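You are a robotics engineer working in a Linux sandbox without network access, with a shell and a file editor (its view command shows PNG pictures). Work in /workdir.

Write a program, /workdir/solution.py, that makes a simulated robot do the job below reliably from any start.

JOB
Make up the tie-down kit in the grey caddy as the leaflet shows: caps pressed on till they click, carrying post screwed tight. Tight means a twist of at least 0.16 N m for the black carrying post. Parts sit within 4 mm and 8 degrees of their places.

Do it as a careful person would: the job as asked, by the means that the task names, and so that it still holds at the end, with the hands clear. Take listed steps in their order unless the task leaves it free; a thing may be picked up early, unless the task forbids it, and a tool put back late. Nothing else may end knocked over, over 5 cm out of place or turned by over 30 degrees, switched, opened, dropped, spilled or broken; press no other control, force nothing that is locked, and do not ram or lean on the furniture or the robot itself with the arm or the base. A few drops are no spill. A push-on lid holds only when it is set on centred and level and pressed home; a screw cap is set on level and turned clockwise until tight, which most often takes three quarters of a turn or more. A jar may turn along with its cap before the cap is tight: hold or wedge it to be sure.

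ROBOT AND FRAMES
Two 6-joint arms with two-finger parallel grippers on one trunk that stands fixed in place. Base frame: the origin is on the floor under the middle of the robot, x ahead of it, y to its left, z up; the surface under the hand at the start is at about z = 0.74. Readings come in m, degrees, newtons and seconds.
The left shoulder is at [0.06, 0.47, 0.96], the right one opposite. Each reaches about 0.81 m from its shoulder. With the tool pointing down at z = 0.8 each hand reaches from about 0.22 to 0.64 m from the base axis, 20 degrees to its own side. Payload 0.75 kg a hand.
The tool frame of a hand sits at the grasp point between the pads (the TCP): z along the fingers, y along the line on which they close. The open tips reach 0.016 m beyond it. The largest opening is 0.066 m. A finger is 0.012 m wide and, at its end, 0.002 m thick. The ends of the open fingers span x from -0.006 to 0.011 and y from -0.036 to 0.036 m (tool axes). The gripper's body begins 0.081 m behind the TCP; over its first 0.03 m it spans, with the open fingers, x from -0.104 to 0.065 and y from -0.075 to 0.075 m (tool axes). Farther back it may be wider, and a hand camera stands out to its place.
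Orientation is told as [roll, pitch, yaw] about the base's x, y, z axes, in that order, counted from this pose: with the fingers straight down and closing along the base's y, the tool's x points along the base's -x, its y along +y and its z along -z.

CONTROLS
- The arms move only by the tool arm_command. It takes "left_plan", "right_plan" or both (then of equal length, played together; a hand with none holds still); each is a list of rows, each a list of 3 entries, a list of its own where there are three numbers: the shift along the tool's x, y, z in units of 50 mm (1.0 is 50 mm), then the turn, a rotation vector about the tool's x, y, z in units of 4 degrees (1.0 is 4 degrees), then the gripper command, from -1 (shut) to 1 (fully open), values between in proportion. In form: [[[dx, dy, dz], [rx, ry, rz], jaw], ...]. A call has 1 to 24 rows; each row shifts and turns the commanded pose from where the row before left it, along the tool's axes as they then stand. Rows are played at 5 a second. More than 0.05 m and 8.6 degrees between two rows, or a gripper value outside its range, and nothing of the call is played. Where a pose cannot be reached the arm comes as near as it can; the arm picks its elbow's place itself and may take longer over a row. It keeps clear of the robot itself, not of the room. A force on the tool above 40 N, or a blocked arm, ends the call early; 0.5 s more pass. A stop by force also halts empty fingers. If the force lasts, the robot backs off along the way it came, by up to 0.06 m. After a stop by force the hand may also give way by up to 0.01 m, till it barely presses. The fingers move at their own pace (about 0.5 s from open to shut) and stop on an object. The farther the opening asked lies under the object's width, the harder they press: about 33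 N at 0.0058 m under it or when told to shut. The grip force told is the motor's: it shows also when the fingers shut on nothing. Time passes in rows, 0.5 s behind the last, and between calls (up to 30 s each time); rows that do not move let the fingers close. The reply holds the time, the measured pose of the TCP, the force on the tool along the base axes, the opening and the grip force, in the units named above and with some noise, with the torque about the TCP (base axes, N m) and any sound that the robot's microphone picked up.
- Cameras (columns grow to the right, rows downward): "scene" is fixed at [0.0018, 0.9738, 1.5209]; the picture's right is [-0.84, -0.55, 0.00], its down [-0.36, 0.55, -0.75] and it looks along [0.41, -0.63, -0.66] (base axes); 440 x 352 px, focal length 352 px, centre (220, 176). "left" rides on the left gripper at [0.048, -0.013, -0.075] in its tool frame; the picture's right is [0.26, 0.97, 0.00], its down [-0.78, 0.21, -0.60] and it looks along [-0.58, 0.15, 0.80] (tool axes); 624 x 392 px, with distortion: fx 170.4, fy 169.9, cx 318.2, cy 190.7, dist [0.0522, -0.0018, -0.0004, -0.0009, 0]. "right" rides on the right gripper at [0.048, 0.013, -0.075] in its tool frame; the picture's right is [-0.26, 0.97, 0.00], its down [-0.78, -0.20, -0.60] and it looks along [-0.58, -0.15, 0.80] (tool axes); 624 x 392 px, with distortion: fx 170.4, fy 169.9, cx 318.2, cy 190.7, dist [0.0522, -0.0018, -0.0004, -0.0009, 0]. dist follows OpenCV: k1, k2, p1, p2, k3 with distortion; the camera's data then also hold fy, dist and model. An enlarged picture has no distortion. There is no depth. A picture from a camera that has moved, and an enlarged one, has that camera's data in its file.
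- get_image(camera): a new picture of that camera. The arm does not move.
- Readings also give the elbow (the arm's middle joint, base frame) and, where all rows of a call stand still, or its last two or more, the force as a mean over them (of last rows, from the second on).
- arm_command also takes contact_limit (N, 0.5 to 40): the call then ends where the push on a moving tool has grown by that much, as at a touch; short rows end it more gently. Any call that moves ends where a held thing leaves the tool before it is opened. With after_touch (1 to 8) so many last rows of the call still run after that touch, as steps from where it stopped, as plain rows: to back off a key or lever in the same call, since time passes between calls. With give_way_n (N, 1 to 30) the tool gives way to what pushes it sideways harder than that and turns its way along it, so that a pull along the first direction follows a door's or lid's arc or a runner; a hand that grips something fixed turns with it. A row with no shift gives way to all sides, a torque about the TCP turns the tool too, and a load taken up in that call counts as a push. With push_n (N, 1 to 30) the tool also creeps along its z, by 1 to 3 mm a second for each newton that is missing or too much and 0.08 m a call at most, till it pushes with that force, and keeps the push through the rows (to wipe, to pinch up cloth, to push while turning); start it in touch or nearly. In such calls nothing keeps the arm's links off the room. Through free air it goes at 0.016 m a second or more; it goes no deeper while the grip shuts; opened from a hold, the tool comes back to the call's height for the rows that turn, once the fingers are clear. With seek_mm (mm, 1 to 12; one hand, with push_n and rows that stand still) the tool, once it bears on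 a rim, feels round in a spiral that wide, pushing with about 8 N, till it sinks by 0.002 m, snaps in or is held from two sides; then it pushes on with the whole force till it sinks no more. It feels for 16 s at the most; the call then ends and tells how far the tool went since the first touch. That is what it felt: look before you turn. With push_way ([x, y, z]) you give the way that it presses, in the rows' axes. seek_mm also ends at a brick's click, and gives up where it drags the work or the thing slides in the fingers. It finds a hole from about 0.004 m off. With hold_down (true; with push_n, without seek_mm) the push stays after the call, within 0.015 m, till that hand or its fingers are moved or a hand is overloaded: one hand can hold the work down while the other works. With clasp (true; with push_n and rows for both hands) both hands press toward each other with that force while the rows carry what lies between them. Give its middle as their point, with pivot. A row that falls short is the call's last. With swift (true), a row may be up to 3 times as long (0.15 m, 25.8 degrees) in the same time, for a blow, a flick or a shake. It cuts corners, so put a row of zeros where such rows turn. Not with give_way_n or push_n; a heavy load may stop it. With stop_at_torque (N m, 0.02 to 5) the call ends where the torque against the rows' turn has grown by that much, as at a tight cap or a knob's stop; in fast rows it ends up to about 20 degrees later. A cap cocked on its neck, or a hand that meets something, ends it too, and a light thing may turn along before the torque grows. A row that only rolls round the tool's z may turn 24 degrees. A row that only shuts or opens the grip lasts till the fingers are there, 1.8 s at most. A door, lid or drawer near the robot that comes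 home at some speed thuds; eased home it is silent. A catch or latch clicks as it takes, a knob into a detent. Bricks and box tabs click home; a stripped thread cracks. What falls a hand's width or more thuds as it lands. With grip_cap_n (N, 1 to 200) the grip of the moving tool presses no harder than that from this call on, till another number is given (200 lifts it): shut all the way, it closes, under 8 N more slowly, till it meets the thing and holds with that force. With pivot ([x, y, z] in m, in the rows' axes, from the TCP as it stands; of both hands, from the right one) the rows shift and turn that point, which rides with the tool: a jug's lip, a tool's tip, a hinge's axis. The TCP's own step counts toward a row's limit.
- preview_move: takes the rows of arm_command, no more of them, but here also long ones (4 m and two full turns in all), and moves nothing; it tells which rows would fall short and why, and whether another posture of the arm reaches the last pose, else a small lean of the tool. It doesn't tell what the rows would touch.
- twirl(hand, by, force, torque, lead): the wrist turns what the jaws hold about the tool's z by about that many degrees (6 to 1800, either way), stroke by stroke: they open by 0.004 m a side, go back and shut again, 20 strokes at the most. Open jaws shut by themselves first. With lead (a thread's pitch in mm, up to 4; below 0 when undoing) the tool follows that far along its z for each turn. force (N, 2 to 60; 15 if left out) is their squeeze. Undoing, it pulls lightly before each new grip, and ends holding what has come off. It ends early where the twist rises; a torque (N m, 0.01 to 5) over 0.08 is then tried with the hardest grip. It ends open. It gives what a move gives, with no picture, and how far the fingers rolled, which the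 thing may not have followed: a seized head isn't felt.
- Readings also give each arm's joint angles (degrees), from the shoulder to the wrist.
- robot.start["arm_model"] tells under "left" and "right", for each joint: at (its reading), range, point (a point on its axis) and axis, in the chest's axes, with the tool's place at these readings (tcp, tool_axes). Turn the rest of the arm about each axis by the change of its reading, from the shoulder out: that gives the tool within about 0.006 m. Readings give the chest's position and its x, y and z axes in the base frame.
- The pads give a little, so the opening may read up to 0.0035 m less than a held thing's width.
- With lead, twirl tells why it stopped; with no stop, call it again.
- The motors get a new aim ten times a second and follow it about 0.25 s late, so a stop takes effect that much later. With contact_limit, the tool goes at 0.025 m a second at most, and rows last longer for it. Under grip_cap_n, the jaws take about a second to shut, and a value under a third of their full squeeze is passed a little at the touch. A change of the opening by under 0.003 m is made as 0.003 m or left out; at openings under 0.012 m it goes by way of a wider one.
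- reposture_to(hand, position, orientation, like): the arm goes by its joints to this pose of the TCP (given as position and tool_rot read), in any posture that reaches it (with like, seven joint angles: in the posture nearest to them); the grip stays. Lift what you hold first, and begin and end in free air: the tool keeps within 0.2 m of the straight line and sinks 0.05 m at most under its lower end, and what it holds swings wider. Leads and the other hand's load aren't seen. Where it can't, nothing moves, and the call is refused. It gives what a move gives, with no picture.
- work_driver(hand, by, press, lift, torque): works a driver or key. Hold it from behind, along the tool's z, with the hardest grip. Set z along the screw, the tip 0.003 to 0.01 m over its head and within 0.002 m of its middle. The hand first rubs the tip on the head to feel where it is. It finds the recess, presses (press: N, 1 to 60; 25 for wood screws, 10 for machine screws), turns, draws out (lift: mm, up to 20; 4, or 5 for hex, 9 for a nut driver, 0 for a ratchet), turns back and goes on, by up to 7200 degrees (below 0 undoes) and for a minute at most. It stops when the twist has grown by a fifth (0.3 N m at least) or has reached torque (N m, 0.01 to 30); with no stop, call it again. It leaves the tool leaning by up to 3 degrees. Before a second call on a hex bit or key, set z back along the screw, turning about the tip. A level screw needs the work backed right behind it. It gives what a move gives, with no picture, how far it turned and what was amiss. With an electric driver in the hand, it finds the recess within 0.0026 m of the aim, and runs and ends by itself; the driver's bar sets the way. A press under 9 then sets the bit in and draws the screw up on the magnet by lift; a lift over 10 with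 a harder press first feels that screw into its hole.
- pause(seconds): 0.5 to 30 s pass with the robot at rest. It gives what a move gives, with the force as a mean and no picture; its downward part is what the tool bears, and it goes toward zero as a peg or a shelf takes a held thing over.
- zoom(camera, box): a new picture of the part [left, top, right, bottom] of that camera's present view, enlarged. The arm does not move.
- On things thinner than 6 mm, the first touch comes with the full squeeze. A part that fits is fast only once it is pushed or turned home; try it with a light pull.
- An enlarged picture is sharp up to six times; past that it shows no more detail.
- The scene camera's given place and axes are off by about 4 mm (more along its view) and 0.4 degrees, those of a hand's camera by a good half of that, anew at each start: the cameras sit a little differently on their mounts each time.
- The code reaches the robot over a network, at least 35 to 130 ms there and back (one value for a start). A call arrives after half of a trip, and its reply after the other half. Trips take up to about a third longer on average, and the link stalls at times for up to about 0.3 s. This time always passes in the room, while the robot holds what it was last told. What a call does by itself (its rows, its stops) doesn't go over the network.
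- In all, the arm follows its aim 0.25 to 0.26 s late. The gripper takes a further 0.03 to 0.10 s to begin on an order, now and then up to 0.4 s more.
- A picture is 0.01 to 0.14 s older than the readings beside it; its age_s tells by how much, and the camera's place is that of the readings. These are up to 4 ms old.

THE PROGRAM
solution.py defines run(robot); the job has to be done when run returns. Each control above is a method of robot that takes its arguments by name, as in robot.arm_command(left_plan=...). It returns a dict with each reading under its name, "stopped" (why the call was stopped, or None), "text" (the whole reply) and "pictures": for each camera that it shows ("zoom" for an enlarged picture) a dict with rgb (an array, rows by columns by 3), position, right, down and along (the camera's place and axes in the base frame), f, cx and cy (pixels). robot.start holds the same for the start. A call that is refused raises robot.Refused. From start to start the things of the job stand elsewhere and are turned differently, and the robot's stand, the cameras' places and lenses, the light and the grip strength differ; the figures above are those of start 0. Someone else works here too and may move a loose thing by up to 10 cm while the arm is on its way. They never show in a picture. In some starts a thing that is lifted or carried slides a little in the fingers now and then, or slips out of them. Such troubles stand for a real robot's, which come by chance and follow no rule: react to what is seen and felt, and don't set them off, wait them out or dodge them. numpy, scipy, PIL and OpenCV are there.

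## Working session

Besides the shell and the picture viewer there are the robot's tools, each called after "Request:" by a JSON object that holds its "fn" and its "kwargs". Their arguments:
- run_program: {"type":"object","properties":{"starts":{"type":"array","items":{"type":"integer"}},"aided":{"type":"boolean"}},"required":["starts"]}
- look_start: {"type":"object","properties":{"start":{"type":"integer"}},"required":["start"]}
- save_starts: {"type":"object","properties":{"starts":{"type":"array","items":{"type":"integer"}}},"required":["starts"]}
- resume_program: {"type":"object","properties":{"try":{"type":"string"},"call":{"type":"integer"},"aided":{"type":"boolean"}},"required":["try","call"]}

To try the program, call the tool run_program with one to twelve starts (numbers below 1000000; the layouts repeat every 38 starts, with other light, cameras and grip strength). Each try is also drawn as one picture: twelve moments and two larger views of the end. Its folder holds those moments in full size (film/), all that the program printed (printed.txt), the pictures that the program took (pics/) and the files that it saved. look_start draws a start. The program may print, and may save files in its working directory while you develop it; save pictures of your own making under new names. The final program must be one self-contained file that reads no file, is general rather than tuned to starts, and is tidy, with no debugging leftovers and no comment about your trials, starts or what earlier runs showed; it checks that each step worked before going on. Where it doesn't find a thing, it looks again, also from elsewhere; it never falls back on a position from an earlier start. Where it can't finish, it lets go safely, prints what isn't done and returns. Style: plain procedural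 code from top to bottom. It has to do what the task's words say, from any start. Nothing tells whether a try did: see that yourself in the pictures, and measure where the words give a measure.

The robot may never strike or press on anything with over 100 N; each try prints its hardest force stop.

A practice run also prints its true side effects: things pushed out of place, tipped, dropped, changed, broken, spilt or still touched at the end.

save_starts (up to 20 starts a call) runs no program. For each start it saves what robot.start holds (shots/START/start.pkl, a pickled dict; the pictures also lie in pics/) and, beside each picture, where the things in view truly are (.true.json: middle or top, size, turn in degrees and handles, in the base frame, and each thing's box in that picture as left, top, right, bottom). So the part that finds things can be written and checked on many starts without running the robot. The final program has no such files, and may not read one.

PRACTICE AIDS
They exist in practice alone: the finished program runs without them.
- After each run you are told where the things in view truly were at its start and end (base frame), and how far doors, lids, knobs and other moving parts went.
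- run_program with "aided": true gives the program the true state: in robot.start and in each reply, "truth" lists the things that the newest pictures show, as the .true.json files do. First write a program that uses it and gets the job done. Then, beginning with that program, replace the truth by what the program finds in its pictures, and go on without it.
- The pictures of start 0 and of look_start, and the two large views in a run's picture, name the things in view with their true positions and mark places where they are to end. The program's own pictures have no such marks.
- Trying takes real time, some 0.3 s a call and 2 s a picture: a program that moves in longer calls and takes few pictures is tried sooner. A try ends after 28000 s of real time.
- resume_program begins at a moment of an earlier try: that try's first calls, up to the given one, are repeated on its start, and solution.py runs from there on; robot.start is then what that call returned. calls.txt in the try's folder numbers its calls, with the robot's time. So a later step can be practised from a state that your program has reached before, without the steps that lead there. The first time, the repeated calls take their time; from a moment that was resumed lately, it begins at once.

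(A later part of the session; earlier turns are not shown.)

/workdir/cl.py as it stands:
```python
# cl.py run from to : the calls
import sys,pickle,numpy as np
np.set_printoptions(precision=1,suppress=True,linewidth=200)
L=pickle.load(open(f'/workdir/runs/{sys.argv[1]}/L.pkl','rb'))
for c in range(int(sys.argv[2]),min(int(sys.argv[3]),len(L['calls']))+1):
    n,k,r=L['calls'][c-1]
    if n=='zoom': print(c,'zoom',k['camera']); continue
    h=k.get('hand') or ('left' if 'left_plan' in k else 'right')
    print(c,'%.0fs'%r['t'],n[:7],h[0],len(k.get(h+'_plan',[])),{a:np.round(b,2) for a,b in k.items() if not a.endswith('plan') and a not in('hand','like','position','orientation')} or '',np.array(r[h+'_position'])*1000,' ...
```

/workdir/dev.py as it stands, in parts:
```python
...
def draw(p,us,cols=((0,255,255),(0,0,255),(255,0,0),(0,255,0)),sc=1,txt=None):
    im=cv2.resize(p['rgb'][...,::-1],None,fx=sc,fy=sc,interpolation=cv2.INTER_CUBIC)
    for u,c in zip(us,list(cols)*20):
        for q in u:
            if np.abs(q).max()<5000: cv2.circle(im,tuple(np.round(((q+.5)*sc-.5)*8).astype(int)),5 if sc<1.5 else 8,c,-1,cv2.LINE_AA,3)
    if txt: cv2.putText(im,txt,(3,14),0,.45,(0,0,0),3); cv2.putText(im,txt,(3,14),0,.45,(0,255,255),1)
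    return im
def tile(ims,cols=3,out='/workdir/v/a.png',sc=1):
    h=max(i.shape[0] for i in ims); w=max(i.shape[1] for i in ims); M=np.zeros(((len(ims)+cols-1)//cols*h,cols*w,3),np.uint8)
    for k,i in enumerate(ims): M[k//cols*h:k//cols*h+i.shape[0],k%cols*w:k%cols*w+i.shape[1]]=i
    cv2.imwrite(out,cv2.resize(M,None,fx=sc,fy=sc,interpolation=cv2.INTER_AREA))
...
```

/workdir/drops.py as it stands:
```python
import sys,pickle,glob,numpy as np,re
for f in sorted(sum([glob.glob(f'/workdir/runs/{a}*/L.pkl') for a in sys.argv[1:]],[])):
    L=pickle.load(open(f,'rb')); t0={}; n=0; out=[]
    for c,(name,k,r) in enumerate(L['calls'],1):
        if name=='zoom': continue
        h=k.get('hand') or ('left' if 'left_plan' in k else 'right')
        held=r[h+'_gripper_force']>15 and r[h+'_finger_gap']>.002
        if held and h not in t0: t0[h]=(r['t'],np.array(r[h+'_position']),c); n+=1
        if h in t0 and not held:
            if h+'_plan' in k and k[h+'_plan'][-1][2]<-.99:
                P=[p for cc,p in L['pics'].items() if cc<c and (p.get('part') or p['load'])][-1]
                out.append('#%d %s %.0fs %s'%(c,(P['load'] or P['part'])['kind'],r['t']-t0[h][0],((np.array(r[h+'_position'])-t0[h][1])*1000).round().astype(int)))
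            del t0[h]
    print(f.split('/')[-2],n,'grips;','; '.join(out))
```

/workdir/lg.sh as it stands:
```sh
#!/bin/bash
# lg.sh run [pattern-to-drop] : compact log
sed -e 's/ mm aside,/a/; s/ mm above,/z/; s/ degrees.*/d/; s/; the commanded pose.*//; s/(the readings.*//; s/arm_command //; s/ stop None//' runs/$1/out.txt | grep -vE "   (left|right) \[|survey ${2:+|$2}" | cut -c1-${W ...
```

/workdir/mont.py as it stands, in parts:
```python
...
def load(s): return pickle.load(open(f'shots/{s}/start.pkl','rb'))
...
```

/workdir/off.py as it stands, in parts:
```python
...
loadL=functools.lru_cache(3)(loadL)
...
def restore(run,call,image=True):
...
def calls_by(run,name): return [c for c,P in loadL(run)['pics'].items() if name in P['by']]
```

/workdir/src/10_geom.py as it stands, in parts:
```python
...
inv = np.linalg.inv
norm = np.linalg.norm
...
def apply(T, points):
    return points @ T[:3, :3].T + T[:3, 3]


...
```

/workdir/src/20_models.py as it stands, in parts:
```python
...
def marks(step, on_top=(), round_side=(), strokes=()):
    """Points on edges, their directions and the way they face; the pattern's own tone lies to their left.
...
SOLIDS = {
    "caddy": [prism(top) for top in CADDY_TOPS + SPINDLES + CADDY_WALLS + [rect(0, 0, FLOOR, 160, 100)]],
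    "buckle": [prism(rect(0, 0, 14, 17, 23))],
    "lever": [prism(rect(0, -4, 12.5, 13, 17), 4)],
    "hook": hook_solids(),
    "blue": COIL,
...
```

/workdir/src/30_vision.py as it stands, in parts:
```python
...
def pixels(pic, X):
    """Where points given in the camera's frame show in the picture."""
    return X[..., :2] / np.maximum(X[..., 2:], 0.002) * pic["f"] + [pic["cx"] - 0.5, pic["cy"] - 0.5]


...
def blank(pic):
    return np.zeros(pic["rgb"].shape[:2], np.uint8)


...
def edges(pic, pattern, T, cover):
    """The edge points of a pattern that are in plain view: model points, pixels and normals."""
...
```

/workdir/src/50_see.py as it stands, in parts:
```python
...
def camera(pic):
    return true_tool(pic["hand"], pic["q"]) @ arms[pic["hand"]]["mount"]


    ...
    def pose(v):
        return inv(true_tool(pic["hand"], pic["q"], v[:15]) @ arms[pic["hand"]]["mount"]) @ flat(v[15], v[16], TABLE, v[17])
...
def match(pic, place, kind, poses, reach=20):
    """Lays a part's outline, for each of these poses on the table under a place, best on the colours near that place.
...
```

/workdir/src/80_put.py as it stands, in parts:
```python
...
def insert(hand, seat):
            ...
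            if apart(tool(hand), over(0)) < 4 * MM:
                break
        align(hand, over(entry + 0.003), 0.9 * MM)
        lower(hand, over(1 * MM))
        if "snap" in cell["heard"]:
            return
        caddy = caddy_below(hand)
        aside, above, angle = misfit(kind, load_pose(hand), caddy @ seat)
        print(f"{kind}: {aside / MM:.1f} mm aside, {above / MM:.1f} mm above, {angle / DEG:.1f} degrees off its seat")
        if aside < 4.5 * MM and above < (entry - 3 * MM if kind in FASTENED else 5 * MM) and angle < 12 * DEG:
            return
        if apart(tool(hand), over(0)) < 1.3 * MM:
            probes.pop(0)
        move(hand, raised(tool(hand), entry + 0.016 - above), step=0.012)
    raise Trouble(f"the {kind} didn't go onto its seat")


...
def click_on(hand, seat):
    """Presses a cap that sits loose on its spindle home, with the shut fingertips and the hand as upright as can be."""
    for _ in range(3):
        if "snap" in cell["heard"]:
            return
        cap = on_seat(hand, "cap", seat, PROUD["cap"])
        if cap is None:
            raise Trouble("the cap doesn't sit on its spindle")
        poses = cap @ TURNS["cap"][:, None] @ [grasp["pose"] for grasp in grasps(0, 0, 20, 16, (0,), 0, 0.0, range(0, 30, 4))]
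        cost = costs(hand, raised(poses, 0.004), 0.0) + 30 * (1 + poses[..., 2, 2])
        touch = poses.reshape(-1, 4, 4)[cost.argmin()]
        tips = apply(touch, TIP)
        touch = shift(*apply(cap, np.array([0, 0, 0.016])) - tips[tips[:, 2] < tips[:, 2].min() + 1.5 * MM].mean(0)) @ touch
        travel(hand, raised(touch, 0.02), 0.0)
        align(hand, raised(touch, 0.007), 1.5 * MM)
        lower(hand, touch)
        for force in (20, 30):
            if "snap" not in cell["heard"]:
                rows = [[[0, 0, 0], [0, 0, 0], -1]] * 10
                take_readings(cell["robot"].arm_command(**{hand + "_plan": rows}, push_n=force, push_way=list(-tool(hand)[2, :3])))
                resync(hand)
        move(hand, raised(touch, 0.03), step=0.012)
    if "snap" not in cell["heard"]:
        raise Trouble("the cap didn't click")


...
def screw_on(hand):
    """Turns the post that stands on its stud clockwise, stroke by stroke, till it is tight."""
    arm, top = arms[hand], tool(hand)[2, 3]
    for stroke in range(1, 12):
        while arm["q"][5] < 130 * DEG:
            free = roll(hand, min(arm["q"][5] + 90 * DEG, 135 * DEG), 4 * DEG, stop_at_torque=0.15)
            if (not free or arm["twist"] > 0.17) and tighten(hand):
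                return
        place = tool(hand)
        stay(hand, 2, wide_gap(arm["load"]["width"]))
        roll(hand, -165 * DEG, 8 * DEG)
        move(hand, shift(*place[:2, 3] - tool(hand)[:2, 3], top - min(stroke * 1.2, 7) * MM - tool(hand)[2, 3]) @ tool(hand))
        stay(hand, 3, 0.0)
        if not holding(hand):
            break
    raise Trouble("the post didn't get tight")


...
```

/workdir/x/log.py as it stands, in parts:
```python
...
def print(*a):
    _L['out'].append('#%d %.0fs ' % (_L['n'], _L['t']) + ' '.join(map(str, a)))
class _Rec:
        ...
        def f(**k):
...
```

```bash
cd /workdir && W=130 ./lg.sh 019_start15 "plan [a-z]* \[|held moved" | cut -d' ' -f1,3- | head -70
```

```text
#127 DROPPED buckle [ 21.9 -92.7  86.4]
#127 dropped
#153    let go: found 0.21 3.1a -0.9z 0.8d
#153   stray? buckle 0.06 [251.  358.8 763.4] lean 60 out []
#153   stray? buckle 0.53 [226.9 365.2 747. ] lean 1 out [([0.219, 0.377, 0.747], -136.0, 180)]
#153   stray? buckle 0.75 [220.5 364.6 747. ] lean 1 out [([0.219, 0.377, 0.747], -136.0, 180)]
#153   stray? buckle 0.31 [331.5 530.  761.2] lean 45 out []
#153   stray? buckle 0.33 [329.9 504.7 758.4] lean 45 in []
#157 the buckle isn't where it was
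#170   stray? buckle 0.57 [297.    5.8 759.2] lean 1 out []
#170   stray? buckle 0.86 [ 249.6 -139.1  752.7] lean 15 out []
#170   stray? buckle 0.06 [ 726.3 -663.2  747. ] lean 1 out []
#170   stray? buckle 0.73 [591.5 -56.9 752.7] lean 15 out [([0.603, -0.043, 0.747], 86.0, 0)]
#170   stray? buckle 0.74 [605.  -60.9 747. ] lean 1 out [([0.603, -0.043, 0.747], 86.0, 0)]
#195 buckle: 1.3a 2.1z 0.5d
#199    let go: found 0.78 0.6a -1.5z 1.9d
#211 DROPPED hook [-87.4  87.8  80.2]
#211 dropped
#228    let go: found 0.14 6.3a 2.5z 5.2d
#228   stray? hook 0.75 [448.1 419.1 760.9] lean 30 in [([0.444, 0.432, 0.765], -83.0, 34)]
#228   stray? hook 0.08 [756.3 157.  763.5] lean 30 out []
#246 the hook isn't where it was
#263    let go: found 0.16 6.3a 2.4z 5.4d
#263   stray? hook 0.75 [448.4 419.4 760.9] lean 30 in [([0.444, 0.432, 0.765], -83.0, 34)]
#282 the hook isn't where it was
#299    let go: found 0.13 6.2a 2.4z 4.9d
#299   stray? hook 0.75 [448.2 419.6 760.9] lean 30 in [([0.444, 0.432, 0.765], -83.0, 34)]
#318 the hook isn't where it was
#335    let go: found 0.15 6.5a 2.3z 5.5d
#335   stray? hook 0.74 [448.5 419.6 760.9] lean 30 in [([0.444, 0.432, 0.765], -83.0, 34)]
#351 the hook has left the fingers
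#363   stray? hook 0.82 [340.7 652.3 762.6] lean 90 out [([0.335, 0.663, 0.758], -150.0, 90)]
#374 the grip missed the hook
#387   stray? hook 0.83 [350.2 634.6 750.1] lean 15 out [([0.345, 0.646, 0.744], -145.0, 0)]
#406 hook: 0.9a 1.7z 0.5d
#410    let go: found 0.89 0.7a 0.9z 1.9d
#421 DROPPED blue [-69.6 -23.7  90.8]
#421 dropped
#438    let go: found 0.05 2.2a -0.8z 1.7d
#438   stray? blue 0.78 [338.7 409.5 768.2] lean 1 in [([0.336, 0.42, 0.767], 115.0, 16)]
#476 blue: 1.0a 0.8z 0.6d
#480    let go: found 0.80 0.8a 0.0z 0.6d
#492 DROPPED yellow [-65.6 -30.6  89.7]
#492 dropped
#509    let go: found 0.02 0.5a -0.2z 0.2d
#509   stray? yellow 0.59 [302.  446.1 771.8] lean 1 in [([0.302, 0.456, 0.769], -150.0, 20)]
#509   stray? yellow 0.76 [304.1 447.4 767.8] lean 1 in [([0.302, 0.456, 0.769], -150.0, 20)]
#544 yellow: 1.2a 0.8z 0.8d
#548    let go: found 0.86 1.1a -0.1z 0.9d
#559 DROPPED cap [-95.2  40.3  85.4]
#559 dropped
#576    let go: found 0.00 0.0a 2.5z 0.0d
#576   stray? cap 0.67 [414.  453.2 764.4] lean 75 in []
#634 cap: 0.5a 2.5z 0.2d
#638    let go: found 0.87 0.4a 2.1z 0.7d
#642    ! {'heard': 'snap'} 
#646    let go: found 0.82 0.9a 0.4z 0.7d
#662    ! {'heard': 'thud'} 
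#663 DROPPED guard [ 91.4  35.3 100. ]
#663 dropped
#681    let go: found 0.13 0.9a -0.4z 0.6d
#681   stray? guard 0.65 [375.9 217.9 763.3] lean 90 in [([0.373, 0.229, 0.769], 51.0, 90)]
#681   stray? guard 0.15 [609.7 -61.  742.8] lean 90 out []
#681   stray? guard -0.01 [790.8  52.6 749.4] lean 75 out []
#681   stray? guard -0.43 [777.3 414.1 763.8] lean 45 out []
#690 the grip missed the guard
#707    let go: found 0.13 0.9a -0.4z 0.7d
#707   stray? guard 0.64 [359.1 215.6 780.5] lean 90 in [([0.358, 0.229, 0.769], 54.0, 90)]
#707   stray? guard 0.19 [594.5 -44.9 742.8] lean 90 out []
#707   stray? guard -0.08 [745.5  69.4 761. ] lean 90 out []
```

```bash
cd /workdir && cat > lg.py <<'EOF'
# lg.py run [from [to]] [-p]: compact log
import sys,re
a=[x for x in sys.argv[1:] if x[0]!='-']; lo=int(a[1]) if len(a)>1 else 0; hi=int(a[2]) if len(a)>2 else 99999
out=[]; n=0
for l in open(f'/workdir/runs/{a[0]}/out.txt'):
    m=re.match(r'#(\d+) (\d+)s (.*)',l)
    if not m: out.append(l.rstrip()[:150]); continue
    n=int(m[1]); s=m[3].strip()
    if not lo<=n<=hi or re.match(r'(left|right) \[|dropped|held moved|! \{.heard.: .(snap|thud)',s) and '-h' not in sys.argv: continue
    if s.startswith('survey'): s=s[:30] if '-s' not in sys.argv else s
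    if s.startswith('plan') and '-p' not in sys.argv and ('STRAY' not in s or '-q' in sys.argv): continue
    m2=re.match(r'stray\? \w+ (\S+)',s)
    if m2 and float(m2[1])<.45: continue
    m2=re.match(r'let go: found (\S+)',s)
    if m2 and float(m2[1])<.3: continue
    for x,y in ((' mm aside,','a'),(' mm above,','z'),(r' degrees.*','d'),('; the commanded pose.*',''),(r'\(the readings.*',''),('arm_command ',''),(' stop None',''),(r'(\d\d)\.\d?',r'\1'),(r'\[ +','['),(' +',' '),('let go: found','ok?'),(r"^the ",''),(r'\(\[0\.','(['),(r', 0\.',' '),(r'(\d)\.0,',r'\1,')):
        s=re.sub(x,y,s)
    out.append(f'{n} {s}'[:400 if '-s' in sys.argv else 110])
print(' | '.join(out))
EOF
python3 lg.py 019_start15 707; echo; python3 lg.py 019_start7
```

```text
707 stray? guard 0.64 [359 215 780] lean 90 in [([358 229 769], 54, 90)] | 707 plan guard [359 215 780] STRAY cost 4.1 left w7 tilt 42 stop [452 100] | 710 plan guard [359 212 780] STRAY cost 4.1 left w7 tilt 42 stop [452 100] | 729 guard isn't where it was | 741 stray? guard 0.73 [452 97 762] lean 1 out [([451 11 762], -149, 0)] | 765 guard: 2.3a 1.5z 1.4d | 769 guard doesn't sit on its seat | 787 ok? 0.30 0.7a -0.1z 9.7d | 787 stray? guard 0.75 [415 208 771] lean 15 in [([414 217 776], 84, 32)] | 787 stray? guard 0.59 [421 200 763] lean 90 in [([414 217 776], 84, 32)] | 787 plan guard [415 208 771] STRAY cost 2.7 left w9 tilt 1 stop [341 103] | 790 plan guard [414 211 771] STRAY cost 2.7 left w9 tilt 1 stop [341 103] | 806 guard isn't where it was | 818 stray? guard 0.74 [349 94 762] lean 1 out [([352 106 762], 158, 0)] | 818 stray? guard 0.73 [350 95 762] lean 1 out [([352 106 762], 158, 0)] | 825 guard isn't where it was | 837 stray? guard 0.80 [495 755 762] lean 1 out [([491 768 762], 156, 0)] | 859 guard: 2.1a 1.6z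 0.2d | 863 ok? 0.59 2.3a 0.7z 3.3d | 905 DROPPED post [-49 8.7 129] | 922 stray? post 0.77 [369 389 799 ] lean 1 in [] | 922 stray? post 0.70 [366 391 810] lean 15 in [] | 922 plan post [369 389 799 ] STRAY cost 0.6 left w42 tilt 1 stop [400 592] | 925 plan post [367 395 799 ] STRAY cost 0.6 left w42 tilt 1 stop [400 592] | 960 post: 0.3a 6.9z 0.3d | 1005 ! {'stopped in row 15 (left hand)': 'the torque grew by the amount asked | 1016 caddy isn't where it was | 1042 ok? 0.90 1.1a 2.9z 0.2d | 1045 ok? 0.93 0.5a 3.2z 0.0d | 1051 ! {'stopped in row 3 (left hand)': 'the torque grew by the amount asked | 1058 ok? 0.94 0.5a 2.8z 0.0d

89 survey [495 290 89] blu | 102 DROPPED buckle [-59 -77 81] | 119 stray? buckle 0.50 [557 144 770] lean 60 in [] | 119 plan buckle [557 144 770] STRAY cost 8.7 left w51 tilt 1 stop [381 49] | 122 plan buckle [570 141 770] STRAY cost 9.5 left w51 tilt 10 stop [382 50] | 128 grip missed the buckle | 140 stray? buckle 0.53 [579 123 759] lean 75 out [] | 159 buckle: 4.0a 3.4z 2.4d | 163 ok? 0.84 1.5a 2.7z 6.5d | 176 DROPPED hook [-21 17 79] | 193 stray? hook 0.88 [470 267 758] lean 15 in [([471 264 754], 92, 8)] | 193 plan hook [470 267 758] STRAY cost 2.9 left w13 tilt 1 stop [288 363] | 196 plan hook [470 266 758] STRAY cost 2.9 left w13 tilt 1 stop [288 363] | 229 hook: 0.4a 1.7z 1.1d | 233 ok? 0.88 0.7a 0.1z 0.5d | 245 DROPPED blue [-125 -16 89] | 262 stray? blue 0.71 [510 163 760] lean 1 in [([51 16 76], 145, 0)] | 262 plan blue [510 163 760] STRAY cost 0.7 left w57 tilt 1 stop [376 44] | 265 plan blue [510 163 760] STRAY cost 0.7 left w57 tilt 1 stop [376 44] | 299 blue: 0.8a 1.0z 0.2d | 303 ok? 0.77 1.2a 0.2z 1.5d | 315 DROPPED yellow [-60 -35 89 ] | 332 stray? yellow 0.78 [519 243 777] lean 1 in [([522 239 77], -127, 24)] | 332 plan yellow [519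 243 777] STRAY cost 0.8 left w57 tilt 1 stop [376 44] | 335 plan yellow [519 241 777] STRAY cost 0.8 left w57 tilt 1 stop [376 44] | 371 yellow: 0.8a 0.7z 0.2d | 375 ok? 0.89 0.3a 0.1z 0.7d | 387 DROPPED cap [-93 39 85] | 404 stray? cap 0.84 [447 193 764] lean 60 in [] | 404 plan cap [447 193 764] STRAY cost 6.4 left w33 tilt 10 stop [444 40 ] | 407 plan cap [446 194 764] STRAY cost 5.8 left w33 tilt 10 stop [444 40 ] | 440 cap: 3.7a 12z 1.0d | 450 cap: 6.6a 11z 1.5d | 460 cap: 3.3a 12z 1.4d | 470 cap: 5.6a 12z 1.6d | 471 cap didn't go onto its seat | 511 cap: 4.3a 12z 1.3d | 520 cap: 1.5a 12z 0.3d | 529 cap: 1.9a 12z 0.5d | 540 cap: 3.6a 12z 1.4d | 541 cap didn't go onto its seat | 584 cap: 0.9a 12z 0.1d | 594 cap: 0.4a 12z 0.8d | 603 cap: 1.7a 12z 0.5d | 613 cap: 2.3a 12z 0.4d | 614 cap didn't go onto its seat | 653 cap: 2.1a 13z 0.5d | 664 cap: 2.4a 13z 0.8d | 673 cap: 3.1a 13z 0.8d | 684 cap: 4.3a 13z 1.3d | 685 cap didn't go onto its seat | 723 cap: 3.0a 13z 1.1d | 734 cap: 2.7a 12z 0.7d | 743 cap: 3.0a 12z 0.8d | 752 cap: 1.6a 12z 0.3d | 753 cap didn't go onto its seat | 793 cap: 3.1a 13z 0.9d | 802 cap: 5.1a 12z 1.4d | 811 cap: 3.6a 12z 1.0d | 822 cap: 3.7a 12z 1.0d | 823 cap didn't go onto its seat | 862 cap: 4.5a 12z 1.1d | 872 cap: 3.5a 12z 1.1d | 881 cap: 4.6a 12z 1.1d | 892 cap: 1.4a 12z 0.2d | 893 cap didn't go onto its seat | 931 cap: 4.3a 12z 1.3d | 940 cap: 2.7a 12z 1.1d | 951 cap: 4.4a 12z 1.5d | 960 cap: 2.1a 12z 1.0d | 961 cap didn't go onto its seat | 1002 cap: 0.9a 13z 0.2d | 1013 cap: 2.4a 13z 0.2d | 1022 cap: 3.0a 13z 0.4d | 1031 cap: 1.6a 12z 0.5d | 1032 cap didn't go onto its seat | 1072 cap: 2.2a 12z 0.6d | 1081 cap: 1.4a 12z 0.3d | 1090 cap: 1.3a 12z 0.2d | 1099 cap: 0.2a 12z 0.8d | 1100 cap didn't go onto its seat | 1140 cap: 2.0a 13z 0.5d |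 1149 cap: 0.6a 13z 0.1d | 1160 cap: 2.0a 12z 1.0d | 1170 cap: 0.8a 13z 1.0d | 1171 cap didn't go onto its seat
```

```bash
cd /workdir && python3 cl.py 019_start15 960 1016 | cut -c1-150 | sed 's/arm_com //; s/stop_at_torque/st/; s/np.float64//' | awk 'NR<14 || NR>38'; cat > cr.py <<'EOF'
# cr.py run:call ... : crops round the point looked at
exec(open('off.py').read())
ims=[]; R=int(os.environ.get('R',120))
for a in sys.argv[1:]:
    run,c=a.split(':'); p=restore(run,int(c)); P=p['P']; us=[]
    X=P['point'] if P['point'] is not None else P['last'][:3,3]
    u=np.clip(pixels(p,apply(inv(camera(p)),np.array(X))).astype(int),[R,R],[624-R,388-R])
    for k in dict.fromkeys(f['kind'] for f in loadL(run)['fits'] if f['call']==p['call']):
        us.append(max([f for f in loadL(run)['fits'] if f['call']==p['call'] and f['kind']==k],key=lambda f:f['found'])['u'][::2])
    if P['part'] and not us: us=[edges(p,(SOLIDS[P['part']['kind']],marks(1)),inv(camera(p))@P['part']['pose'],blank(p))[1][::2]]
    im=draw(p,[] if os.environ.get('RAW') else us)[u[1]-R:u[1]+R,u[0]-R:u[0]+R].copy(); cv2.putText(im,f"{run[9:]}:{p['call']} {P['by'][-1][:8]}",(3,14),0,.45,(0,255,255),1); ims.append(im)
tile(ims,1500//(2*R))
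EOF
python3 - <<'EOF'
exec(open('/workdir/off.py').read())
print(calls_by('019_start7','inspect'),calls_by('019_start15','inspect'))
EOF
```

```text
960 zoom left
961 1824s l 23 {'st': (0.15)} [351.8 358.5 859.8] F [4.2, 0.0, 1.8] Tz 0.09 gap 38.4 32.9 
962 1827s l 11 {'st': (0.15)} [351.7 357.6 859.5] F [1.7, -0.4, 0.8] Tz 0.07 gap 38.4 33.6 
963 1828s l 2  [351.3 357.7 859.2] F [1.2, -0.1, 1.1] Tz 0.02 gap 52.5 0.2 
964 1833s l 24  [349.  358.5 858.1] F [-0.1, 0.7, 0.3] Tz -0.01 gap 52.5 0.1 
965 1837s l 14  [348.7 358.1 857.8] F [-0.3, 1.1, 0.9] Tz -0.03 gap 52.5 0.0 
966 1838s l 2  [350.3 357.4 859. ] F [-3.5, 0.5, -0.3] Tz -0.04 gap 52.5 0.0 
967 1839s l 3  [350.4 356.6 859.3] F [-5.2, 0.7, 0.3] Tz 0.06 gap 38.7 33.2 
968 1845s l 23 {'st': (0.15)} [351.5 356.8 859.3] F [-1.2, -0.2, -0.1] Tz 0.04 gap 38.7 33.2 
969 1850s l 23 {'st': (0.15)} [351.3 356.6 858.8] F [-1.2, -1.4, -0.2] Tz 0.03 gap 38.7 33.3 
970 1855s l 23 {'st': (0.15)} [350.9 356.3 858.6] F [-3.7, -0.3, 0.4] Tz 0.03 gap 38.7 33.0 
971 1858s l 8 {'st': (0.15)} [350.6 356.4 858.4] F [-3.9, -1.6, -0.7] Tz 0.01 gap 38.7 32.5 
972 1859s l 2  [350.8 356.6 858.4] F [-2.8, 0.1, 0.2] Tz 0.03 gap 52.5 0.0 
998 1952s l 8 {'st': (0.15)} [347.6 356.6 857.7] F [0.9, -0.2, -2.5] Tz 0.04 gap 38.7 33.0 
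999 1954s l 2  [348.4 356.3 858.8] F [0.1, 0.5, -2.7] Tz -0.01 gap 52.5 0.0 
1000 1959s l 24  [349.1 355.5 859.5] F [3.0, -0.1, -1.5] Tz 0.03 gap 52.5 0.0 
1001 1962s l 14  [349.6 355.3 859.9] F [1.7, 0.3, -0.3] Tz 0.03 gap 52.5 0.1 
1002 1963s l 2  [347.3 356.5 854.5] F [-0.1, -1.4, 3.4] Tz -0.03 gap 52.5 0.0 
1003 1965s l 3  [347.9 357.  854.3] F [0.5, 0.7, 11.3] Tz -0.04 gap 38.4 33.1 
1004 1972s l 23 {'st': (0.15)} [346.3 356.4 853.6] F [-3.3, 0.9, 16.3] Tz 0.08 gap 38.4 33.5 
1005 1976s l 23 {'st': (0.15)} [345.2 357.5 853.6] F [-3.3, 0.1, 5.7] Tz -0.18 gap 38.4 32.8 stopped in row 15 (left han
1006 1977s repostu l 0  [345.2 357.5 853.6] F [-0.9, 0.6, 8.5] Tz 0.02 gap 38.4 32.8 
1007 1978s l 1  [345.2 357.5 853.6] F [-2.0, 0.4, 7.6] Tz 0.22 gap 38.4 33.0 
1008 1979s l 1  [345.1 357.5 853.6] F [-2.2, -0.2, 5.9] Tz 0.27 gap 38.4 32.9 
1009 1980s l 1  [345.1 357.6 853.6] F [-1.2, 0.6, 6.3] Tz 0.3 gap 38.4 33.5 
1010 1980s l 1  [345.1 357.6 853.6] F [-2.2, 1.2, 6.3] Tz 0.32 gap 38.4 33.6 
1011 1981s l 1  [345.1 357.8 853.6] F [0.5, -0.8, 9.0] Tz 0.27 gap 38.4 32.9 
1012 1982s l 1  [345.1 357.9 853.6] F [-1.0, -0.5, 6.2] Tz 0.34 gap 38.4 33.2 
1013 1983s l 3  [344.9 358.  853.1] F [-1.3, 0.5, 0.9] Tz 0.05 gap 44.4 0.1 
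1014 1985s l 7  [344.5 357.2 892.9] F [0.8, 0.6, -3.1] Tz 0.0 gap 44.4 0.0 
1015 1986s l 2  [344.2 356.2 893.4] F [1.2, -0.3, -4.2] Tz -0.03 gap 50.4 0.0 
1016 zoom left
[94, 122, 143, 166, 196, 212, 236, 265, 281, 306, 335, 352, 378, 407, 424, 493, 565, 636, 707, 775, 845, 915, 984, 1055, 1124] [115, 119, 157, 174, 203, 231, 235, 239, 242, 246, 266, 270, 274, 278, 282, 302, 306, 310, 314, 318, 338, 342, 367, 390, 413, 441, 458, 483, 512, 528, 551, 579, 582, 599, 619, 649, 684, 710, 729, 744, 790, 806, 822, 825, 840, 869, 872, 893, 896, 925, 941]
```

```bash
cd /workdir && python3 - <<'EOF'
import pickle,numpy as np
L=pickle.load(open('runs/019_start15/L.pkl','rb')); last=None
for c,(n,k,r) in enumerate(L['calls'],1):
    t=[(t['centre'][:2],t['yaw']) for t in r.get('truth',[]) if 'caddy' in t['name']]
    if t and t!=last and n=='zoom': print(c,t,end='; '); last=t
print()
for c in list(range(1003,1013))+list(range(1049,1056)):
    n,k,r=L['calls'][c-1]
    if n!='zoom': print(c,r['left_joint angles'][-1],r['left_ft_torque'][2],r['left_force'][2],end=' | ')
print(L['calls'][1004][2]['text'][:400])
EOF
R=110 python3 cr.py 019_start7:407 019_start7:424 019_start7:493 019_start7:378 019_start7:122 019_start7:143 019_start15:157 019_start15:231 019_start15:242 019_start15:246 019_start15:729 019_start15:806 019_start15:822 019_start15:825 019_start15:599 019_start15:769 019_start15:1058 019_start15:174
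```

```text
8 [([0.431, 0.341], -94.0)]; 76 [([0.367, 0.356], -94.0)]; 195 [([0.364, 0.356], -94.0)]; 357 [([0.354, 0.355], -94.0)]; 450 [([0.353, 0.354], -94.0)]; 521 [([0.353, 0.357], -95.0)]; 720 [([0.354, 0.357], -95.0)]; 799 [([0.352, 0.357], -95.0)]; 960 [([0.353, 0.357], -95.0)]; 1016 [([0.347, 0.358], -141.0)]; 
1003 165.4 -0.04 11.3 | 1004 76.2 0.08 16.3 | 1005 20.4 -0.18 5.7 | 1006 20.4 0.02 8.5 | 1007 20.2 0.22 7.6 | 1008 18.5 0.27 5.9 | 1009 16.9 0.3 6.3 | 1010 15.3 0.32 6.3 | 1011 12.7 0.27 9.0 | 1012 11.2 0.34 6.2 | 1049 -5.5 -0.03 2.2 | 1050 -5.6 -0.01 4.0 | 1051 -7.9 -0.34 0.5 | 1052 -7.9 -0.03 5.3 | 1053 -8.0 0.28 6.4 | 1054 -9.2 0.56 3.2 | 1055 -11.5 -0.01 2.0 | t: 1976.4
left_position: [0.3452, 0.3575, 0.8536]
left_tool_rot: [-2.8, 2.4, 4.2]
left_force: [-3.3, 0.1, 5.7]
left_ft_torque: [-0.25, -0.25, -0.18]
left_finger_gap: 0.0384
left_gripper_force: 32.8
left_joint angles: [19.3, 5.3, 0.0, 126.6, 4.6, 49.3, 20.4]
left_elbow: [0.1419, 0.4408, 1.2531]
right_position: [0.2979, -0.4605, 1.0263]
right_tool_rot: [3.8, -1.7, 5.6]
right_force: [0.8, 0.3, -0.4]
```

View /workdir/v/a.png

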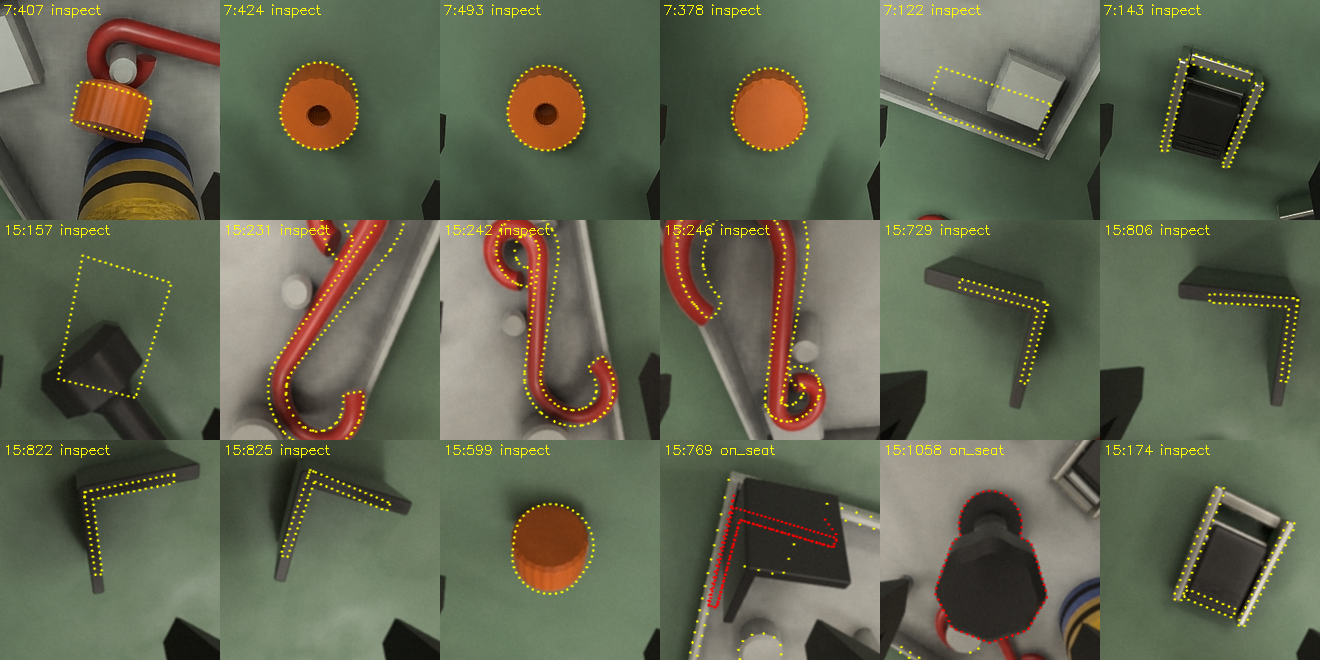

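```bash
cd /workdir && cat > mv.py <<'EOF'
# moves of things that no hand was near
import pickle,numpy as np,glob,sys
for f in sorted(sum([glob.glob(f'runs/{a}*/L.pkl') for a in sys.argv[1:]],[])):
    L=pickle.load(open(f,'rb')); last=None; out=[]
    for c,(n,k,r) in enumerate(L['calls'],1):
        t=[t for t in r.get('truth',[]) if 'caddy' in t['name']]
        if 't' in r: now=r['t']
        if t:
            p=np.array(t[0]['centre'][:2])
            if last is not None and np.linalg.norm(p-last[1])>.02: out.append('caddy %dmm between #%d(%ds) and #%d(%ds)'%(np.linalg.norm(p-last[1])*1000,last[0],last[2],c,now))
            last=(c,p,now)
    if out: print(f.split('/')[1],out)
EOF
python3 mv.py 01; python3 drops.py 019 | cut -c1-400; python3 lg.py 019_start14 -q | cut -c1-2600
```

```text
012_start0 ['caddy 58mm between #98(135s) and #99(137s)', 'caddy 38mm between #101(137s) and #102(141s)', 'caddy 77mm between #104(142s) and #105(145s)', 'caddy 40mm between #107(146s) and #108(150s)', 'caddy 21mm between #112(153s) and #113(157s)', 'caddy 39mm between #115(157s) and #116(161s)', 'caddy 67mm between #118(162s) and #119(166s)', 'caddy 39mm between #121(166s) and #122(170s)', 'caddy 26mm between #126(173s) and #127(177s)', 'caddy 43mm between #129(178s) and #130(181s)', 'caddy 69mm between #132(182s) and #133(186s)', 'caddy 42mm between #135(186s) and #136(190s)', 'caddy 31mm between #140(194s) and #141(197s)', 'caddy 44mm between #143(198s) and #144(201s)', 'caddy 73mm between #146(202s) and #147(206s)', 'caddy 46mm between #149(206s) and #150(210s)', 'caddy 60mm between #154(214s) and #155(217s)', 'caddy 47mm between #157(218s) and #158(221s)', 'caddy 70mm between #160(222s) and #161(226s)', 'caddy 66mm between #163(227s) and #164(230s)', 'caddy 110mm between #168(234s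) and #169(237s)', 'caddy 88mm between #171(238s) and #172(242s)', 'caddy 58mm between #174(242s) and #175(246s)', 'caddy 78mm between #177(247s) and #178(250s)']
012_start14 ['caddy 66mm between #100(137s) and #101(140s)', 'caddy 98mm between #103(141s) and #104(144s)', 'caddy 172mm between #106(145s) and #107(148s)', 'caddy 98mm between #109(149s) and #110(153s)', 'caddy 110mm between #114(156s) and #115(159s)', 'caddy 78mm between #117(160s) and #118(163s)', 'caddy 68mm between #120(164s) and #121(168s)', 'caddy 100mm between #123(168s) and #124(172s)', 'caddy 120mm between #128(175s) and #129(179s)', 'caddy 88mm between #131(180s) and #132(183s)', 'caddy 70mm between #134(184s) and #135(187s)', 'caddy 95mm between #137(188s) and #138(191s)', 'caddy 115mm between #142(195s) and #143(198s)', 'caddy 83mm between #145(199s) and #146(202s)', 'caddy 63mm between #148(203s) and #149(207s)', 'caddy 98mm between #151(208s) and #152(211s)', 'caddy 117mm between #156(215s) and #157(218s)', 'caddy 81mm between #159(219s) and #160(222s)', 'caddy 63mm between #162(223s) and #163(227s)', 'caddy 96mm between #165(227s) and #166(231s)', 'caddy 91mm between #170(234s) and #171(238s)']
012_start3 ['caddy 42mm between #101(145s) and #102(148s)', 'caddy 31mm between #104(149s) and #105(153s)', 'caddy 77mm between #107(154s) and #108(157s)', 'caddy 81mm between #111(162s) and #112(163s)']
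018_start21 ['caddy 68mm between #69(74s) and #70(96s)']
018_start25 ['caddy 51mm between #160(222s) and #161(225s)']
019_start15 ['caddy 65mm between #73(71s) and #74(76s)']
019_start3 ['caddy 46mm between #76(79s) and #77(81s)']
019_start14 19 grips; 
019_start15 31 grips; 
019_start3 22 grips; 
019_start7 24 grips; 
89 survey [457 304 179] blu | 103 DROPPED buckle [2.2 -96 86] | 120 stray? buckle 0.51 [322 401 759] lean 60 in [] | 130 buckle isn't where it was | 142 stray? buckle 0.47 [307 385 767] lean 75 in [] | 142 stray? buckle 0.51 [413 413 785] lean 60 out [([442 428 763], -176, 90)] | 183 buckle: 2.6a 11z 1.0d | 194 buckle: 1.5a 8.3z 0.5d | 205 buckle: 3.3a 10z 1.2d | 216 buckle: 2.9a 11z 1.1d | 217 buckle didn't go onto its seat | 260 buckle: 0.8a 1.5z 0.6d | 264 ok? 0.91 0.7a -0.6z 0.3d | 275 DROPPED hook [-29 60 84] | 292 stray? hook 0.70 [484 244 772] lean 1 in [([489 243 773], -180, 0)] | 330 hook: 0.5a 1.8z 0.6d | 334 ok? 0.93 0.9a 1.3z 1.4d | 346 DROPPED blue [-51 1.8 90] | 363 stray? blue 0.79 [510 303 760] lean 1 in [([511 302 76], -62, 0)] | 401 blue: 0.7a 1.2z 0.3d | 405 ok? 0.86 1.3a -0.1z 1.6d | 416 DROPPED yellow [-124 -10 91] | 433 stray? yellow 0.56 [589 323 772] lean 1 in [([591 324 776], 8, 48)] | 433 stray? yellow 0.67 [589 324 775] lean 45 in [([591 324 776], 8, 48)] | 472 yellow: 1.0a 0.8z 0.0d | 476 ok? 0.97 1.1a 0.2z 0.3d | 488 DROPPED cap [-144 -14 90] | 527 cap: 0.3a 3.0z 0.2d | 531 ok? 0.84 0.2a 3.8z 0.4d | 536 ! {'heard': 'snap'} | 540 ok? 0.87 0.2a 1.4z 0.3d | 556 DROPPED guard [136 80 99] | 573 stray? guard 0.79 [303 269 742] lean 90 in [([304 269 747], 3, 90)] | 605 ! {'stopped in row 6 (left hand)': 'the force on the tool passed its limit at 40 N  | 610 grip missed the guard | 623 stray? guard 0.88 [238 241 742] lean 90 out [([24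 24 744], -36, 90)] | 623 stray? guard 0.46 [309 441 774] lean 45 out [] | 623 stray? guard 0.91 [306 483 762] lean 1 out [([308 484 762], 9, 0)] | 649 guard: 0.9a 0.2z 1.1d | 653 ok? 0.30 1.0a -0.4z 3.0d | 653 guard doesn't sit on its seat | 670 stray? guard 0.80 [324 235 778 ] lean 30 in [([326 232 776] 0, 32)] | 670 stray? guard 0.82 [238 240 742] lean 90 out [([24 24 744], -36, 90)] | 670 stray? guard 0.83 [238 241 742] lean 90 out [([24 24 744], -36, 90)] | 690 ! {'stopped in row 23 (left hand)': "the arm was blocked (arm near the robot's body) | 690 it found no way there; nothing moved | 690 it found no way there; nothing moved | 690 it found no way there; nothing moved | 690 it found no way there; nothing moved | 690 it found no way there; nothing moved | 690 it found no way there; nothing moved | 690 it found no way there; nothing moved | 690 it found no way there; nothing moved | 690 it found no way there; nothing moved
```

```bash
cd /workdir; ls; wc -l src/*; cat build.py; cat ed.py
```

```text
G.json
an_err.py
an_err2.py
ba.pkl
ba2.py
ba_caddy.py
ba_parts.py
build.py
cl.py
cr.py
dev.py
drops.py
dump.py
e7
e8
e9
ed.py
err.pkl
exlib.py
kin.py
lagfit.py
lay.py
lay2.py
lg.py
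lg.sh
mont.py
mv.py
off.py
pics
plot.py
runs
shots
solution.py
src
src_bak1
start0
t1.py
t10.py
t2.py
t3.py
t4.py
t5.py
t6.py
t7.py
t8.py
t9.py
t_b.py
t_g.py
t_h.py
t_post.py
t_reach.py
tile.py
v
vis0.py
vl.py
x
   91 src/10_geom.py
  118 src/20_models.py
  165 src/30_vision.py
  173 src/40_arm.py
  475 src/50_see.py
  211 src/60_plan.py
  159 src/70_do.py
  126 src/75_take.py
  204 src/80_put.py
  113 src/90_run.py
 1835 total
#!/usr/bin/env python3
"""build.py [extra.py ...]: solution.py = src/*.py (+ extras for development)"""
import glob,sys
t='\n'.join(open(f).read().rstrip('\n')+'\n' for f in sorted(glob.glob('/workdir/src/*.py'))+sys.argv[1:])
open('/workdir/solution.py','w').write(t); compile(t,'solution.py','exec'); print(len(t.splitlines()),'lines')
def sub(f,a,b,n=1):
    f=f if '/' in f else __import__('glob').glob('/workdir/src/'+f+'*')[0]
    t=open(f).read(); assert a in t,(f,a); open(f,'w').write(t.replace(a,b) if n==0 else t.replace(a,b,n))
def func(f,name,new):
    import re
    f=f if '/' in f else __import__('glob').glob('/workdir/src/'+f+'*')[0]
    t=open(f).read(); m=re.search(r'^def %s\(.*?(?=^\S|\Z)'%name,t,re.S|re.M) ; 
    m=re.search(r'^def %s\(.*?\n(?=\n\n\S|\Z)'%name,t,re.S|re.M); assert m,name
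    open(f,'w').write(t[:m.start()]+new.strip('\n')+'\n'+t[m.end():] if new else t[:m.start()]+t[m.end()+2:])
```

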